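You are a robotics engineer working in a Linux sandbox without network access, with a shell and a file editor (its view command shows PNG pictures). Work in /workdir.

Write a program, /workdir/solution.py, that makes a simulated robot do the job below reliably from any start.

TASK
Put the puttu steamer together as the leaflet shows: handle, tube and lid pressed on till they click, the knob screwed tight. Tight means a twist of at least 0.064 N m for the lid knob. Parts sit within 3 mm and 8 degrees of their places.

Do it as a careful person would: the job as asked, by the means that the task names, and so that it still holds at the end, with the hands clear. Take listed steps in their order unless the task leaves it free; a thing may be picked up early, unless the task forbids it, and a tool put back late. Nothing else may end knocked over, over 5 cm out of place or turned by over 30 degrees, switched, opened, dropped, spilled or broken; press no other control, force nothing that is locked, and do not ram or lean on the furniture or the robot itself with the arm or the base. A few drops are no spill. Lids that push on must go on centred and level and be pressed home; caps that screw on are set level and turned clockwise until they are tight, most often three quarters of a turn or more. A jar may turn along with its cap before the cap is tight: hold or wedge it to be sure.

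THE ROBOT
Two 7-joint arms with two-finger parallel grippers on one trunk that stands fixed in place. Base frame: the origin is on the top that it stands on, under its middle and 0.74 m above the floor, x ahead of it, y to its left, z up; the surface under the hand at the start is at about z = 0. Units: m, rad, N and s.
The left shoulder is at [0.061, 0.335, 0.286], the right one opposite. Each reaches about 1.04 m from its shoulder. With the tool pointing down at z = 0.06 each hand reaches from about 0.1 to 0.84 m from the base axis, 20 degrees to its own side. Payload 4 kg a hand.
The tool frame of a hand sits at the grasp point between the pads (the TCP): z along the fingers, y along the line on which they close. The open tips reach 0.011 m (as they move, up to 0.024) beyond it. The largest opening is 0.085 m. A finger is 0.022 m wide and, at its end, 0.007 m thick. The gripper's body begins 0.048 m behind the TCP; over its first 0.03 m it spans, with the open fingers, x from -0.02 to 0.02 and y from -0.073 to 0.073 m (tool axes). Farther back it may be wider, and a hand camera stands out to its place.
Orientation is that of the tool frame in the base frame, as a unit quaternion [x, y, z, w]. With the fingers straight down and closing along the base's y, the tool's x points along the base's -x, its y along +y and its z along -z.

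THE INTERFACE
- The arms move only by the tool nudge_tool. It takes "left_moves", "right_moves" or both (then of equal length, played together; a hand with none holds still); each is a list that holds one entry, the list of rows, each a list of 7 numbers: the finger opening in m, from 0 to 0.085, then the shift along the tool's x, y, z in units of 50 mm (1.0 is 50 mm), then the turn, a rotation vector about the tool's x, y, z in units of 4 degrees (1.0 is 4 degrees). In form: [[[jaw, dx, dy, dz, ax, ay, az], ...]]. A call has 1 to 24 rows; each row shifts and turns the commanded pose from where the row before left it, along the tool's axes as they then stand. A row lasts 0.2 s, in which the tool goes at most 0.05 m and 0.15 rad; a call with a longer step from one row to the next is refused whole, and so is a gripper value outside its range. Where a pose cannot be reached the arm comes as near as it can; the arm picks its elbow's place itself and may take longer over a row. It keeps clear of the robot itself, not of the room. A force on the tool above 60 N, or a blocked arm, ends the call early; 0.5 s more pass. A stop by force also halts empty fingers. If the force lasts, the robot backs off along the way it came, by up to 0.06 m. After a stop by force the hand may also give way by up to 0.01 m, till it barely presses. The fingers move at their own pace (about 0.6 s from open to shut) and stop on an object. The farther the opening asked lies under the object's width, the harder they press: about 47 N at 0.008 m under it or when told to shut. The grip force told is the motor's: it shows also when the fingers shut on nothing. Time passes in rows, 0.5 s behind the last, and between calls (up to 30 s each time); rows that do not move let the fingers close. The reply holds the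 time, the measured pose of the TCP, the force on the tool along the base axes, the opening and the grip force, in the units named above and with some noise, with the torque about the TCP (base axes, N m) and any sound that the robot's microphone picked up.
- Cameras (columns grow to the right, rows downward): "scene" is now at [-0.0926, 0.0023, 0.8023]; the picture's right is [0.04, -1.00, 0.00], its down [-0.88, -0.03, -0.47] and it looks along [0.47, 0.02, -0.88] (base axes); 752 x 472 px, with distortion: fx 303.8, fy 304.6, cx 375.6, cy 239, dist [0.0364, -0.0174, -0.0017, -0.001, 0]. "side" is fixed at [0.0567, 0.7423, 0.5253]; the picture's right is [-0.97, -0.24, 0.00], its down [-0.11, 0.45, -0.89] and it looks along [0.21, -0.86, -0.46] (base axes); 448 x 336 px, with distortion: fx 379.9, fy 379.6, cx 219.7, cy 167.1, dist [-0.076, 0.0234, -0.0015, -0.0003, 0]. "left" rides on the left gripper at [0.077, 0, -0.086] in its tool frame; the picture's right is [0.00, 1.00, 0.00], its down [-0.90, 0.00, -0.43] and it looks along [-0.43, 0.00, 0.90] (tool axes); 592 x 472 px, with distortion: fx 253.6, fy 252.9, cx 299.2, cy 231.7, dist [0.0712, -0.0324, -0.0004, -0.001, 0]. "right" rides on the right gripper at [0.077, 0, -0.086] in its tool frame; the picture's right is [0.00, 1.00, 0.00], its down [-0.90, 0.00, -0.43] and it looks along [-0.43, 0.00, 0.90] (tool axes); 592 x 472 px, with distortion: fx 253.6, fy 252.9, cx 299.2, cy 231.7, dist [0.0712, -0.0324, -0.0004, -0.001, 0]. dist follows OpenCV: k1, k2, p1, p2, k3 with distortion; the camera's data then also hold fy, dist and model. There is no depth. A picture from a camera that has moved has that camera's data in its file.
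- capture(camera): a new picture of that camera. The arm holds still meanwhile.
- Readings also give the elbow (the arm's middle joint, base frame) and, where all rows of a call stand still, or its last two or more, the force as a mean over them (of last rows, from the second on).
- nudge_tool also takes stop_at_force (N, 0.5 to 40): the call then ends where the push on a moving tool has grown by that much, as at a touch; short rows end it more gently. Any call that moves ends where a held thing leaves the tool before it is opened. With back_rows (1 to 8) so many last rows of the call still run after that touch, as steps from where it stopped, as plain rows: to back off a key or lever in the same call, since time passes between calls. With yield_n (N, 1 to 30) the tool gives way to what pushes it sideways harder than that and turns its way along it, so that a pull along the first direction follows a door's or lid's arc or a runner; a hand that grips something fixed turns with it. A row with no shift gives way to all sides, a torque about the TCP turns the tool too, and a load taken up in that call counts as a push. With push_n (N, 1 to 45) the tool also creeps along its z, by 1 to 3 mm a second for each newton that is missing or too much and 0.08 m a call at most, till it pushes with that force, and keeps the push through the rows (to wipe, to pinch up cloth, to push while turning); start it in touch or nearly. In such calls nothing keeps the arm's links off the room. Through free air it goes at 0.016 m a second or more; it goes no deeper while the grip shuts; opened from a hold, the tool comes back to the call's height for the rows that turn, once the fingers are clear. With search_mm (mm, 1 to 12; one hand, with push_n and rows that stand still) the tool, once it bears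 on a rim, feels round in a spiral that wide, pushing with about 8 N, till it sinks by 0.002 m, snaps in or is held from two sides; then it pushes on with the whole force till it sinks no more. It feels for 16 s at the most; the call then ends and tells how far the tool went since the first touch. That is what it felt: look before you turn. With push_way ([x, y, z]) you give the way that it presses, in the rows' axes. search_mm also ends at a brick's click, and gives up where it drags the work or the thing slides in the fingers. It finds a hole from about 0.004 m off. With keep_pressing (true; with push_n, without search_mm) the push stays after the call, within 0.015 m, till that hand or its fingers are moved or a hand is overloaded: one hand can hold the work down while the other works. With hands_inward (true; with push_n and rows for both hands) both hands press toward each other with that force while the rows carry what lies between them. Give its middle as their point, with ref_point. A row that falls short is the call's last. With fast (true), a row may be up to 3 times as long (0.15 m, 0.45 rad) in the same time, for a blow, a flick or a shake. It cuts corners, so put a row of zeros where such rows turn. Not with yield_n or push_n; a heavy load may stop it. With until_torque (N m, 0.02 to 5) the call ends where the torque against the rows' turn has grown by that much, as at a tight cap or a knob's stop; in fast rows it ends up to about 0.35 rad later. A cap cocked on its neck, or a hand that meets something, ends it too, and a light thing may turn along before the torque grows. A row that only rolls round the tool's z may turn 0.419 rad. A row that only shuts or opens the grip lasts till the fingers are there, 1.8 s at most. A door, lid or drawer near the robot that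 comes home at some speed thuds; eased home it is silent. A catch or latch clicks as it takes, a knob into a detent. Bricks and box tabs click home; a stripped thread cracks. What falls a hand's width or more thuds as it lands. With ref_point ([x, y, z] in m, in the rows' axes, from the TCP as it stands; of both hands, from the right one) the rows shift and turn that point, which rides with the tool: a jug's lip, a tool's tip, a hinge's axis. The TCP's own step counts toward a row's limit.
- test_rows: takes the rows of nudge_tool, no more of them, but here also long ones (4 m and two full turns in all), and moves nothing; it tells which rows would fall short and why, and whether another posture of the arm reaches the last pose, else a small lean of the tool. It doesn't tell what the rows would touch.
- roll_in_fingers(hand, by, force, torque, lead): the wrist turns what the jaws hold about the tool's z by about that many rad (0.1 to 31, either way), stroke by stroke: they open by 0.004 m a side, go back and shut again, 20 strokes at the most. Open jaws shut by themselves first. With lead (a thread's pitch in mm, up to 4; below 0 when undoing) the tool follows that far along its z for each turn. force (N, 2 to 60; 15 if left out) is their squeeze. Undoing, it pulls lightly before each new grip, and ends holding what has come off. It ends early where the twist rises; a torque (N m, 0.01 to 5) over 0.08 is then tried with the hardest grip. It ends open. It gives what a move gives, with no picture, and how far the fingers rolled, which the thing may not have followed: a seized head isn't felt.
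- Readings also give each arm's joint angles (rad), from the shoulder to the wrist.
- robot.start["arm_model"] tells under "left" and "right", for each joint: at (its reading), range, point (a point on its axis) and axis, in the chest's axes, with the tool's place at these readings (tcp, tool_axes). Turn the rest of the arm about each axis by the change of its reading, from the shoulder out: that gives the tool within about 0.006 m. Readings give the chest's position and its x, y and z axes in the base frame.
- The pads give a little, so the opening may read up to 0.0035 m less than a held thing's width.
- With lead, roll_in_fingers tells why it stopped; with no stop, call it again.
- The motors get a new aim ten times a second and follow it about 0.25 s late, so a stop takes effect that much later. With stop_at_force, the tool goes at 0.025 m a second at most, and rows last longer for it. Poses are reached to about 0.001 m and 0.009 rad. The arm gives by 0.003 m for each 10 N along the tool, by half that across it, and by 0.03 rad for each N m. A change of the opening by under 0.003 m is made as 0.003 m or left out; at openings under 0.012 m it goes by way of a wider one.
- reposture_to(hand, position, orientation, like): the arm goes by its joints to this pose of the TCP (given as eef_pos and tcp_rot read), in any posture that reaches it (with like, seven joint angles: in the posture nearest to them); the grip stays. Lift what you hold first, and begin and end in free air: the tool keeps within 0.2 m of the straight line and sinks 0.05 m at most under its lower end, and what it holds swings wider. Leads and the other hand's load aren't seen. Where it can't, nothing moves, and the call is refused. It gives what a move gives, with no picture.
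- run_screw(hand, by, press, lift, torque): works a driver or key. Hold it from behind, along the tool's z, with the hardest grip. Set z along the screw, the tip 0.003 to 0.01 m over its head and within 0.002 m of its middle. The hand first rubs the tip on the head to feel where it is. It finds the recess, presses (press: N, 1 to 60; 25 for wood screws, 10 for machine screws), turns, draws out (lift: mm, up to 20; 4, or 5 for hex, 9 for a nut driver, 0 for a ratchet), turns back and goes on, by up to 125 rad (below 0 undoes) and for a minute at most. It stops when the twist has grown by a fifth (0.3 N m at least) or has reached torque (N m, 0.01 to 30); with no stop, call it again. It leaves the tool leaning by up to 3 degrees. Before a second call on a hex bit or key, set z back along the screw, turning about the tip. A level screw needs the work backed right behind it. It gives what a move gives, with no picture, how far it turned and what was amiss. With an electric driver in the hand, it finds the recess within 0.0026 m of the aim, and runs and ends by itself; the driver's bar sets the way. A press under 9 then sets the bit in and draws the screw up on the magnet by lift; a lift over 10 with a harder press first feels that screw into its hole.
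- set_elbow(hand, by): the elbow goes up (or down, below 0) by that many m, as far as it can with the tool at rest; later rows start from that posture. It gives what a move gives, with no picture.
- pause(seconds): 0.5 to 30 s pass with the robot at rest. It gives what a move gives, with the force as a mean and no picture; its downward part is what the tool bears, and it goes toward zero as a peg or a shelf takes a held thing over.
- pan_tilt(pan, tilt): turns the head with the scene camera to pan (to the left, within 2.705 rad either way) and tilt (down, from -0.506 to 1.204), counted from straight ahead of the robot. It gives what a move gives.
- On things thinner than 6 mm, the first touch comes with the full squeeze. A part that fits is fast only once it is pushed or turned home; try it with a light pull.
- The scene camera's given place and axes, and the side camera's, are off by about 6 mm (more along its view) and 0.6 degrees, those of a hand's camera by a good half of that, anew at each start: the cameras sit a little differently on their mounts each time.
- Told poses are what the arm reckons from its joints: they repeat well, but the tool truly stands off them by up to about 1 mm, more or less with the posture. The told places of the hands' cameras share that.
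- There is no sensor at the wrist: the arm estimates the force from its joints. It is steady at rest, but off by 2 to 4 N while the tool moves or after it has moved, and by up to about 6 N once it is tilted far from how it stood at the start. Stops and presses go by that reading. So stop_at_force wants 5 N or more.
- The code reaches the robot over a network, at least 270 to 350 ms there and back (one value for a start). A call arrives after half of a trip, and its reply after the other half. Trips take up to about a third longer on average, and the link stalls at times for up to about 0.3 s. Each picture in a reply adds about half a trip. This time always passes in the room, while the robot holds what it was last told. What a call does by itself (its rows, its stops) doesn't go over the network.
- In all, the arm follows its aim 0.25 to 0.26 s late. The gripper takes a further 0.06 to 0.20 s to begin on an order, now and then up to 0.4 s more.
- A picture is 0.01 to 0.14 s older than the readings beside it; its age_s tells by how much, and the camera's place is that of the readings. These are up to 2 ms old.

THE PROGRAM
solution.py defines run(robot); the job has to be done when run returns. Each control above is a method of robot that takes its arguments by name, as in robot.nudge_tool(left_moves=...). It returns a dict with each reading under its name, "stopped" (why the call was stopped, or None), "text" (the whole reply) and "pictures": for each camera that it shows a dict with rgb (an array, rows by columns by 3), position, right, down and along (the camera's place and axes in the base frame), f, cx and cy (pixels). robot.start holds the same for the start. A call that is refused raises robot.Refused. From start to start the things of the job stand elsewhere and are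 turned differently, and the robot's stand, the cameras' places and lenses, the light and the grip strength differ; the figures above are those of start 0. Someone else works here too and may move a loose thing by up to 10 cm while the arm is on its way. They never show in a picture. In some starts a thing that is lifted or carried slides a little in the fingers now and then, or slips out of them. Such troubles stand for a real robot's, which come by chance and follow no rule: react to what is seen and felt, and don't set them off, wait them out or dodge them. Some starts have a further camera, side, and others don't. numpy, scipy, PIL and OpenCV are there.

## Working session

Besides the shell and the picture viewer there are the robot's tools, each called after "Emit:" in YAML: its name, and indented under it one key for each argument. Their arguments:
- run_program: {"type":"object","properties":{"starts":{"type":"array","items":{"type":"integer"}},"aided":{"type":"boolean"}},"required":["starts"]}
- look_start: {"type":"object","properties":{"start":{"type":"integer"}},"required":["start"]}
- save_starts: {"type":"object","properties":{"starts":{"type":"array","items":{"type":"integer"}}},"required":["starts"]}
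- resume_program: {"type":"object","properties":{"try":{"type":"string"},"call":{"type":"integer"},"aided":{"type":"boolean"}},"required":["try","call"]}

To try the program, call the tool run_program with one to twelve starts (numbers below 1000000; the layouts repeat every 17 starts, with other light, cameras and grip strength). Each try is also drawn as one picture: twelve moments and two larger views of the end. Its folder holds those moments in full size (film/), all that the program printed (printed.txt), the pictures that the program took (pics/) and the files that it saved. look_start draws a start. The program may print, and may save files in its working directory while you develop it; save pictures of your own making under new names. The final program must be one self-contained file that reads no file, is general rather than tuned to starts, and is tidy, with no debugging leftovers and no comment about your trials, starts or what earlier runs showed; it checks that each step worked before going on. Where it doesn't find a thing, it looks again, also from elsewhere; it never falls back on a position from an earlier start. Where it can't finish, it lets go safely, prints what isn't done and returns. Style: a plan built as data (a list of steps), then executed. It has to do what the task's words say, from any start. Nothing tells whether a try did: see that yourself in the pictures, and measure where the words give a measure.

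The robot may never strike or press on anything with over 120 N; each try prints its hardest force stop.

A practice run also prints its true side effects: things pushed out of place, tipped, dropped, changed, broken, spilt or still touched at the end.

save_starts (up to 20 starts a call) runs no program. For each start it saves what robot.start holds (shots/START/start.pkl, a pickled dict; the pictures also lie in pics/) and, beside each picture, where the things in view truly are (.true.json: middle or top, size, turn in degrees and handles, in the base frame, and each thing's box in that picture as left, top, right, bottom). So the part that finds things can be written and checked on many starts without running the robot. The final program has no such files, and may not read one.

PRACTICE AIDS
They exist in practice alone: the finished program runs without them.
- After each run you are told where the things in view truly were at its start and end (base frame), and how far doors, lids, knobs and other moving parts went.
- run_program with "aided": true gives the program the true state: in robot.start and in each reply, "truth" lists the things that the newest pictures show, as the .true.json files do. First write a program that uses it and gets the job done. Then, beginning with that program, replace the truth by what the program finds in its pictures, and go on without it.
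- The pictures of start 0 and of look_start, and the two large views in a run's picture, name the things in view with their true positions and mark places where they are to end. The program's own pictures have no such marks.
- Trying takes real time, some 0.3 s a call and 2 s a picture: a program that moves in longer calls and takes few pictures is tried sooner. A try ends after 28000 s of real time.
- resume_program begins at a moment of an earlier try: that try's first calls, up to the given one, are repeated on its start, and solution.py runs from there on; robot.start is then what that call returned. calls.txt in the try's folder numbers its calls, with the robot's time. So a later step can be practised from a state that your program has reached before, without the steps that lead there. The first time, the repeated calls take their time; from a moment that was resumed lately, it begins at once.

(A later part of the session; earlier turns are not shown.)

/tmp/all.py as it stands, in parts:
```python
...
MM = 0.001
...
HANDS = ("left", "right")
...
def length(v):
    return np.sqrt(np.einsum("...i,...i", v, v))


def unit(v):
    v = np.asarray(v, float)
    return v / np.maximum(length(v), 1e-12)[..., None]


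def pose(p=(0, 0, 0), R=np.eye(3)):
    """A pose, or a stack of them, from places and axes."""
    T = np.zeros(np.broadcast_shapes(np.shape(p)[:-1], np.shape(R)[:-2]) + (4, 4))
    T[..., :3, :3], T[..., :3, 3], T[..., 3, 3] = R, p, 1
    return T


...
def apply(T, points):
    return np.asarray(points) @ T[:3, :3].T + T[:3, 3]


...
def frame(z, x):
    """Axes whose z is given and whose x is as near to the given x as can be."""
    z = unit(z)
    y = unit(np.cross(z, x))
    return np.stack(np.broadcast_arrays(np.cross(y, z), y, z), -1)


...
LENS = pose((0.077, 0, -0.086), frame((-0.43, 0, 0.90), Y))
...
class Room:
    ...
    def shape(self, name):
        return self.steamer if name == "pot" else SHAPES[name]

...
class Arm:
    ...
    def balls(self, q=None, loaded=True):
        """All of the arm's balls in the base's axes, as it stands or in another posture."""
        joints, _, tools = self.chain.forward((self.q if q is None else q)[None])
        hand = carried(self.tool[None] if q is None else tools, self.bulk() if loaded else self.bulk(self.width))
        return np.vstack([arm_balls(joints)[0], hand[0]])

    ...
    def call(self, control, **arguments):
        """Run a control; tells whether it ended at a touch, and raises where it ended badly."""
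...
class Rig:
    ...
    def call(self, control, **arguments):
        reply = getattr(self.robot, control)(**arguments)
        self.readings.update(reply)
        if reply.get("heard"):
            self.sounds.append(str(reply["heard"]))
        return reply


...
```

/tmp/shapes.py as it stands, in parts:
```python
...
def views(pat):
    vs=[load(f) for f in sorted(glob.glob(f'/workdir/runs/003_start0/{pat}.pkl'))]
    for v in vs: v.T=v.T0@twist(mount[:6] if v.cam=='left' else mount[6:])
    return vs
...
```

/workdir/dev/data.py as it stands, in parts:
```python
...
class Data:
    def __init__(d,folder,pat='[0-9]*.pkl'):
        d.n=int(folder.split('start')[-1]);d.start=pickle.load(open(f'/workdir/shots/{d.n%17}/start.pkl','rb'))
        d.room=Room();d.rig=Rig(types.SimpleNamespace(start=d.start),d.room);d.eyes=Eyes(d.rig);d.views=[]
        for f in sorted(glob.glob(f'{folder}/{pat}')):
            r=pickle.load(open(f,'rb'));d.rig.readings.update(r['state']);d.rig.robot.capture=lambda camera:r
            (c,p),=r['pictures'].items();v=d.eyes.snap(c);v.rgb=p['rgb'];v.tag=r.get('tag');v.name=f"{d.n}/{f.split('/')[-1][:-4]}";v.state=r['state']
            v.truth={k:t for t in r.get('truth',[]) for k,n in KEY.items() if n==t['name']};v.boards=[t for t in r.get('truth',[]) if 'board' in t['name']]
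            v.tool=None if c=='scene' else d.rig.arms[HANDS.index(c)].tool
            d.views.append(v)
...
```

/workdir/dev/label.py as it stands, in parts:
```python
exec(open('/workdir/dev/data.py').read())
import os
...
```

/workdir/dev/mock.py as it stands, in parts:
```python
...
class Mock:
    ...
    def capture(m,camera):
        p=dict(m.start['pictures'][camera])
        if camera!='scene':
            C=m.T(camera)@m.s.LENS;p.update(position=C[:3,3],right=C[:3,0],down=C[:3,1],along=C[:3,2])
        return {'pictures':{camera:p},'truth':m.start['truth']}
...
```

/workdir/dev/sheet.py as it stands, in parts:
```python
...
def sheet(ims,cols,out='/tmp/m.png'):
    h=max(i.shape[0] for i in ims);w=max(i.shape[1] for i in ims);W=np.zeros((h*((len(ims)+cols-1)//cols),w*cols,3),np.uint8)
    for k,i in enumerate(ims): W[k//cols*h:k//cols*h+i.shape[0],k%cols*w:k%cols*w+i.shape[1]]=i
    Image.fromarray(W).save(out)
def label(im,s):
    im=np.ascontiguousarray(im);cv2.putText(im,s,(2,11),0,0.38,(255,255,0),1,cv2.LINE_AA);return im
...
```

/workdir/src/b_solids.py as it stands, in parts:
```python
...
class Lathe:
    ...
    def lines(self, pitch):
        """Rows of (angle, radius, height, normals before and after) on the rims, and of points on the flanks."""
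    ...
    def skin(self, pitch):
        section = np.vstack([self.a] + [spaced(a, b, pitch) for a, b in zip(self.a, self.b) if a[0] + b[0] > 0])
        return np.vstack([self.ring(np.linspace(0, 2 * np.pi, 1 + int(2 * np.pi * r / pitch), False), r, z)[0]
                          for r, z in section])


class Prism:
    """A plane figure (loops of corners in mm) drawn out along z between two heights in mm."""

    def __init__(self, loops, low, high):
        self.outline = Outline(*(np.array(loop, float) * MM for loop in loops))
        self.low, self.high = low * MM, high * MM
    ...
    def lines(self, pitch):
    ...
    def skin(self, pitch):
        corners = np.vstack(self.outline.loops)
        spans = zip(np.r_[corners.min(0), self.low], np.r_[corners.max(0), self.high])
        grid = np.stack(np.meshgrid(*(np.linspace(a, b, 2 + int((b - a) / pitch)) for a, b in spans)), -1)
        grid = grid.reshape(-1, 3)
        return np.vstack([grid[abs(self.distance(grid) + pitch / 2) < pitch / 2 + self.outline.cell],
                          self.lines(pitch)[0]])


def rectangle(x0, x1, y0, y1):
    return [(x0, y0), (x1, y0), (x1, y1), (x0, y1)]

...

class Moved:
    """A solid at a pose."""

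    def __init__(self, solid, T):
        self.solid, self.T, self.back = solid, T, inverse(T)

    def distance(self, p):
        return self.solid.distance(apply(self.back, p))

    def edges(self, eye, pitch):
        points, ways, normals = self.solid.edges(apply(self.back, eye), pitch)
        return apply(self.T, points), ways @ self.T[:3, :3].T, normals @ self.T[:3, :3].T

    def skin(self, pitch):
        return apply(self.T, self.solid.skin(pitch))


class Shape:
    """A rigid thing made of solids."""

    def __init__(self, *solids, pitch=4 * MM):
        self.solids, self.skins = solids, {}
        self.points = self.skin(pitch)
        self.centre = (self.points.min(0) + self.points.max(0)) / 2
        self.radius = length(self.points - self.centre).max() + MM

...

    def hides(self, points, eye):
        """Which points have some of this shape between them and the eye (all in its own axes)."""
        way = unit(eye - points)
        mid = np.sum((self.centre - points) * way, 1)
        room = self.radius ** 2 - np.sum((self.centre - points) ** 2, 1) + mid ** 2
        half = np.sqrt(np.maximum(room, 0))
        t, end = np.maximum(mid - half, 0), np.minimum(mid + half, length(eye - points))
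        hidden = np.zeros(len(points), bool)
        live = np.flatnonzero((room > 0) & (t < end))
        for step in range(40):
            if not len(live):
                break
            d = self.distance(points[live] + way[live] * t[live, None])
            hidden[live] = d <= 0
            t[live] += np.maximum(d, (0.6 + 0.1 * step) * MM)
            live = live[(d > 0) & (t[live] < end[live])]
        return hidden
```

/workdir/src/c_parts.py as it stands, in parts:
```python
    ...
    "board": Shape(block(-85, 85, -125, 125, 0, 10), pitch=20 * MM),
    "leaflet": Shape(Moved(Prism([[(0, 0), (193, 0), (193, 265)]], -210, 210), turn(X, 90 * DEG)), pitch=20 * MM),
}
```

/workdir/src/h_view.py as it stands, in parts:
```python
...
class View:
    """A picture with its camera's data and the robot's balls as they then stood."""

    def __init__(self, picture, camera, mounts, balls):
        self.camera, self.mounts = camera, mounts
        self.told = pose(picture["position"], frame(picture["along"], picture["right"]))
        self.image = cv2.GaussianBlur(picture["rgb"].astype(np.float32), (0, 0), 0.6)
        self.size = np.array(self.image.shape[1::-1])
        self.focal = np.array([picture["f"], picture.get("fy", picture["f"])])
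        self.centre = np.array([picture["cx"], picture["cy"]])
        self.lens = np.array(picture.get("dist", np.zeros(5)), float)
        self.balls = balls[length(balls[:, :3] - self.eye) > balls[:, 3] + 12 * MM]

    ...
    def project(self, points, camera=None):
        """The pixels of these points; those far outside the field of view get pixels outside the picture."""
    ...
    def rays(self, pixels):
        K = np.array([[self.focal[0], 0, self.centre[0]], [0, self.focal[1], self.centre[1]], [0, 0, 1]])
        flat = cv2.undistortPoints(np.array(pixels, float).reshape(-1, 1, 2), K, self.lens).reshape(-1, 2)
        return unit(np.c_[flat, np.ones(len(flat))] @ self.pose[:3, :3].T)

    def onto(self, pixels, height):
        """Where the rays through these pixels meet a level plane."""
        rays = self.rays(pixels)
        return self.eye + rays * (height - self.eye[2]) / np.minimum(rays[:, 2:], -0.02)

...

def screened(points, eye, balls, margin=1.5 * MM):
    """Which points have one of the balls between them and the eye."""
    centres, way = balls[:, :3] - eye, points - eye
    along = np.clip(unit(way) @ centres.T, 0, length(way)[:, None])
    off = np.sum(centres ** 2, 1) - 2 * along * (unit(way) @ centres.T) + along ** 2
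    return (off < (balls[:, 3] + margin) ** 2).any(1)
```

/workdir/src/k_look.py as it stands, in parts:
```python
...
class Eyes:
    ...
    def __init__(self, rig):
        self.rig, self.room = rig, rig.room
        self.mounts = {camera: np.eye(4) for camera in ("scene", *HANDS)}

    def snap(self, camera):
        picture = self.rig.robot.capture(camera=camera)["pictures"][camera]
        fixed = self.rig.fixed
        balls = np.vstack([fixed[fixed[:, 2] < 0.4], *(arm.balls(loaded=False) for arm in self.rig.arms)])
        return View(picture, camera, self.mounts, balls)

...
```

View /tmp/m.png

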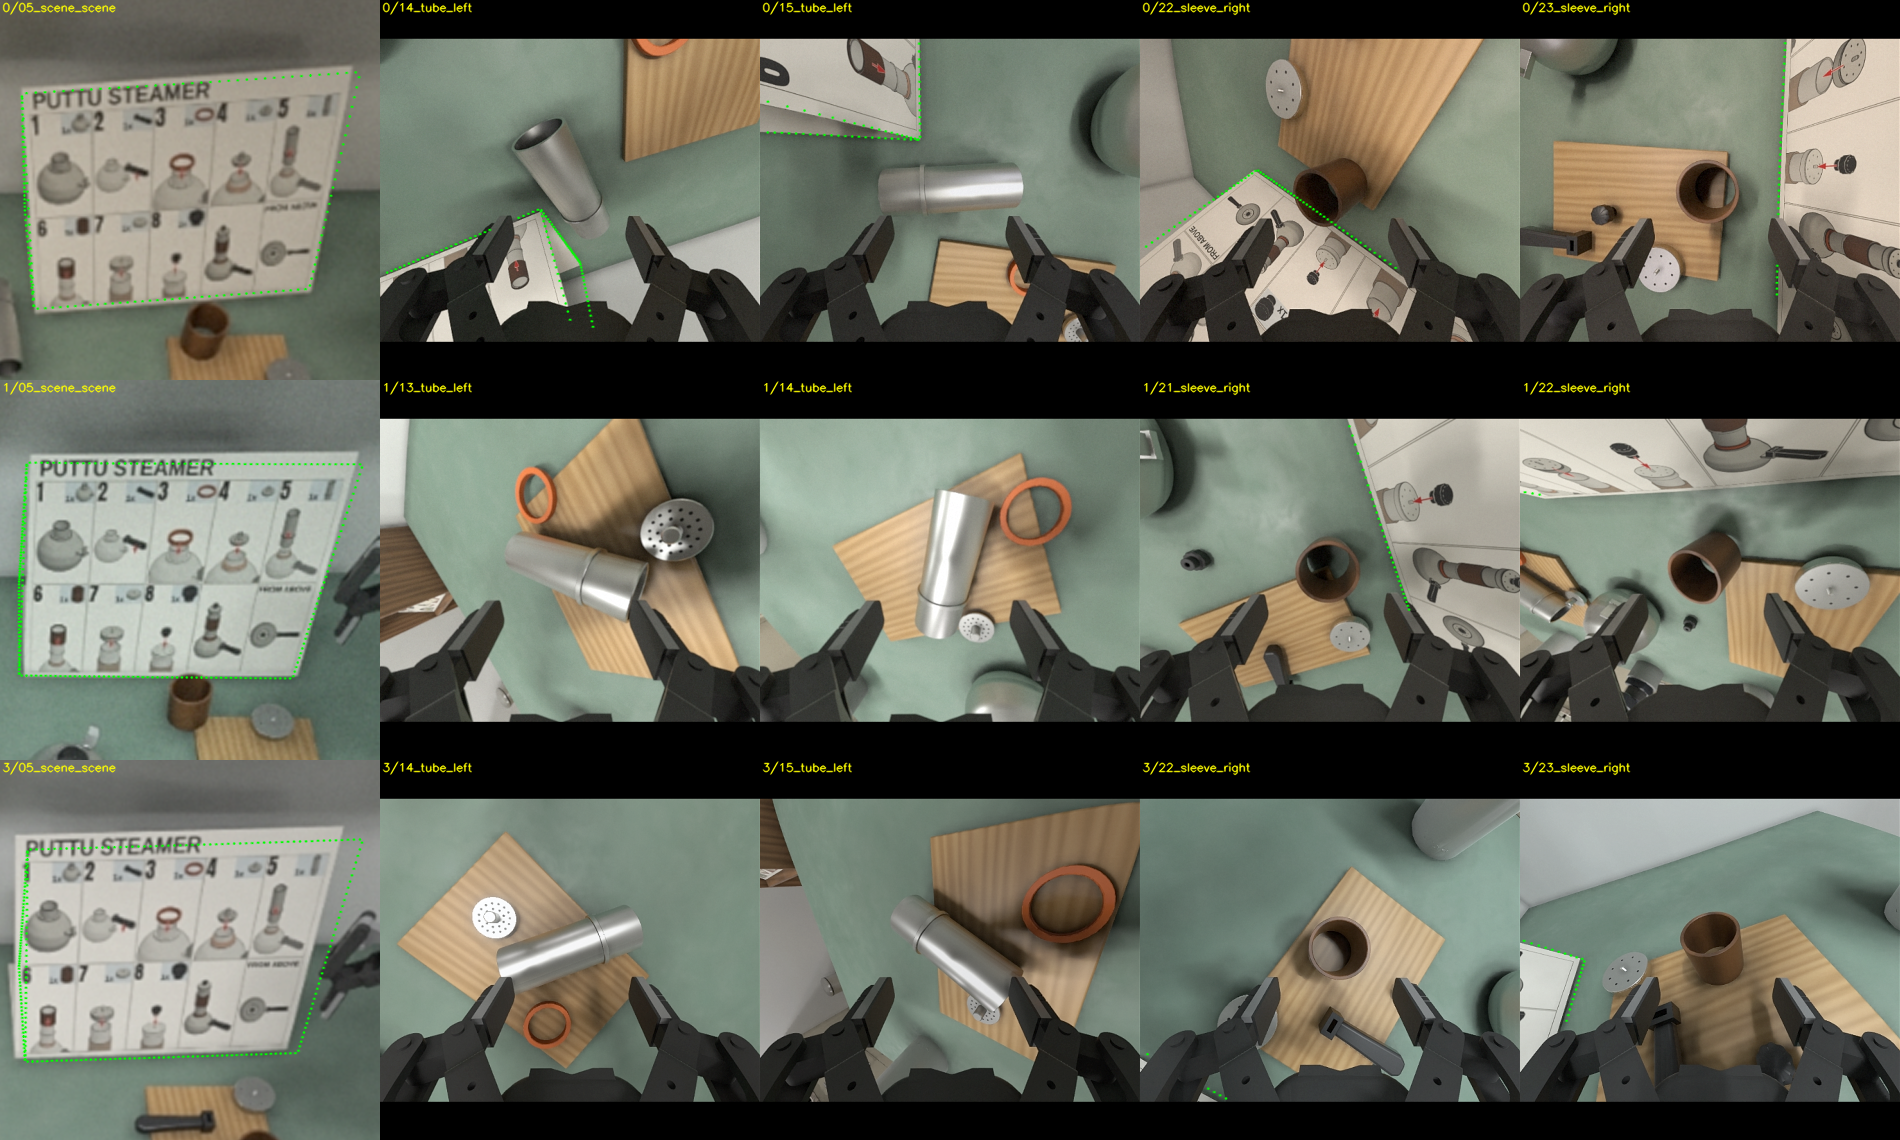

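```bash
cd /workdir; sed -i 's/Prism(\[\[(0, 0), (193, 0), (193, 265)\]\]/Prism([[(0, 0), (191, 0), (135, 265)]]/' src/c_parts.py; python - <<'EOF'
s=open('/workdir/src/h_view.py').read()
s=s.replace('''    def __init__(self, picture, camera, mounts, balls):
        self.camera, self.mounts = camera, mounts
        self.told = pose(picture["position"], frame(picture["along"], picture["right"]))
''','''    def __init__(self, picture, camera, told, mounts, balls):
        self.camera, self.told, self.mounts = camera, told, mounts
''')
s=s.replace('''

def screened(''','''
    def spread_out(self, measure):
        """A layer over the whole picture, from a measure taken at every third pixel."""
        pixels = np.stack(np.meshgrid(*(np.arange(1, side + 1, 3) for side in self.size)), -1)
        coarse = np.float32(measure(pixels.reshape(-1, 2))).reshape(pixels.shape[:2])
        return cv2.resize(coarse, None, fx=3, fy=3)[:self.size[1], :self.size[0]]

    @functools.cached_property
    def unmasked(self):
        """One where the picture shows something other than the robot."""
        offsets = self.balls[:, :3] - self.eye
        cones = np.cos(np.arcsin((self.balls[:, 3] + 3 * MM) / length(offsets)) + 0.015)
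        axes = np.float32(unit(offsets) / cones[:, None]).T
        return self.spread_out(lambda pixels: (np.float32(self.rays(pixels)) @ axes).max(1) < 1)

    def within(self, low, high):
        """One where the picture looks onto the table's plane between two corners."""
        def inside(pixels):
            places = self.onto(pixels, 0)[:, :2]
            return ((places > low) & (places < high)).all(1)
        return self.spread_out(inside)

    def cover(self, shape, T):
        """One inside the rough outline of a shape."""
        layer = np.zeros(self.size[::-1], np.float32)
        for corners in shape.corners:
            hull = cv2.convexHull(np.int32(np.round(self.project(apply(T, corners)))))
            cv2.fillConvexPoly(layer, hull, 1)
            cv2.polylines(layer, [hull], True, 1, 4)
        return layer

    @functools.cached_property
    def finishes(self):
        """For each finish, how much each pixel looks like it; the table's green sets the white balance."""
        red, green, blue = np.moveaxis(np.log(cv2.GaussianBlur(self.image, (0, 0), 0.6) + 4), -1, 0)
        pink, warm, light = (red + blue) / 2 - green, (red - blue) / 2, (red + green + blue) / 3
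        table = (self.unmasked * self.within((0, -0.55), (0.65, 0.6)) > 0.9) & (warm < 0.15)
        table = table & (pink < np.percentile(pink[table], 10) + 0.04) if table.sum() > 500 else pink < -0.08
        pink, warm = (layer - np.median(layer[table]) if table.any() else layer for layer in (pink, warm))
        cool, grey, red = 1 - ramp(warm, 0.13, 0.2), ramp(pink, 0.04, 0.09), pink + warm
        found = {"table": cool * (1 - grey), "board": (1 - cool) * (1 - ramp(red, 0.43, 0.5))}
        ground = (found["table"] + found["board"]) * self.unmasked
        shade = blurred(ground * light, 24) + 0.02 * np.average(light, weights=ground + 1e-6)
        light = light - shade / (blurred(ground, 24) + 0.02)
        found["board"] *= ramp(light, -1.0, -0.6)
        found["orange"] = ramp(red + 0.25 * np.minimum(light, 0), 0.46, 0.58)
        found["brown"] = ramp(red - 0.1 * light, 0.46, 0.54) * ramp(-light, 0.05, 0.35) * (1 - found["orange"])
        found["steel"] = cool * grey * (0.4 + 0.6 * ramp(light, -0.7, -0.3))
        found["black"] = np.maximum(cool * grey * ramp(-light, 0.05, 0.4),
                                    ramp(-light, 0.8, 1.2) * (1 - ramp(red, 0.38, 0.48)))
        found["paper"] = 1 - found["table"] - found["board"]
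        return {name: np.float32(layer) for name, layer in found.items()}


def ramp(x, low, high):
    return np.clip((x - low) / (high - low), 0, 1)


def blurred(layer, width):
    small = cv2.resize(np.float32(layer), None, fx=0.25, fy=0.25, interpolation=cv2.INTER_AREA)
    return cv2.resize(cv2.GaussianBlur(small, (0, 0), width / 4), layer.shape[::-1])


def screened(''')
open('/workdir/src/h_view.py','w').write(s)
s=open('/workdir/src/k_look.py').read()
s=s.replace('''        picture = self.rig.robot.capture(camera=camera)["pictures"][camera]
''','''        if camera in HANDS:
            self.rig.call("pause", seconds=0.5)
        return self.view(self.rig.robot.capture(camera=camera)["pictures"][camera], camera)

    def view(self, picture, camera):
        told = (self.rig.arms[HANDS.index(camera)].tool @ LENS if camera in HANDS
                else pose(picture["position"], frame(picture["along"], picture["right"])))
''').replace("return View(picture, camera, self.mounts, balls)","return View(picture, camera, told, self.mounts, balls)")
open('/workdir/src/k_look.py','w').write(s)
s=open('/workdir/src/b_solids.py').read()
s=s.replace('''        self.points = self.skin(pitch)
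''','''        self.points = self.skin(pitch)
        self.corners = [piece for s in solids for piece in s.pieces(2 * pitch)]
''')
s=s.replace('''    def hides(self, points, eye):''','''    def pieces(self, pitch):
        return self.corners

    def hides(self, points, eye):''')
s=s.replace('''class Moved:''','''class Moved:''').replace('''        return apply(self.T, self.solid.skin(pitch))
''','''        return apply(self.T, self.solid.skin(pitch))

    def pieces(self, pitch):
        return [apply(self.T, piece) for piece in self.solid.pieces(pitch)]
''')
s=s.replace('''                          for r, z in section])
''','''                          for r, z in section])

    def pieces(self, pitch):
        """Sets of points whose hulls together hold the solid."""
        points = self.skin(pitch)
        cuts = np.linspace(points[:, 2].min(), points[:, 2].max(), 2 + len(self.a) // 5)
        return [points[(points[:, 2] > a - pitch) & (points[:, 2] < b + pitch)] for a, b in itertools.pairwise(cuts)]
''')
s=s.replace('''                          self.lines(pitch)[0]])
''','''                          self.lines(pitch)[0]])

    def pieces(self, pitch):
        return [np.vstack([self.lines(pitch)[0], *([(*p, self.low), (*p, self.high)] for p in self.outline.loops[0])])]
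''')
open('/workdir/src/b_solids.py','w').write(s)
s=open('/workdir/dev/data.py').read()
s=s.replace("d.rig.robot.capture=lambda camera:r\n","\n").replace("v=d.eyes.snap(c)","v=d.eyes.view(p,c)")
open('/workdir/dev/data.py','w').write(s)
EOF
cat > /tmp/t.py <<'EOF'
exec(open('/workdir/dev/data.py').read())
ims=[]
def paint(v):
    F=v.finishes;cols=dict(table=(0,90,0),board=(120,100,40),orange=(255,80,0),brown=(220,0,220),steel=(120,220,255),black=(255,255,0))
    im=sum(F[k][...,None]*np.array(c) for k,c in cols.items())*(0.3+0.7*v.unmasked[...,None]);return label(np.clip(im,0,255).astype(np.uint8),v.name)
for n,ks in ((8,(5,1,3,26)),(4,(5,1,3,24)),(0,(5,2,4,25))):
    d=Data(f'/workdir/runs/024_start{n}')
    for k in ks:
        t=time.time();im=paint(d.views[k]);print(time.time()-t);ims.append(im[:,80:672] if k==5 else im)
sheet([cv2.resize(i,None,fx=0.8,fy=0.8,interpolation=cv2.INTER_AREA) for i in ims],4)
EOF
python /tmp/t.py | head -3
```

```text
0.12112927436828613
0.046875
0.03809356689453125
```

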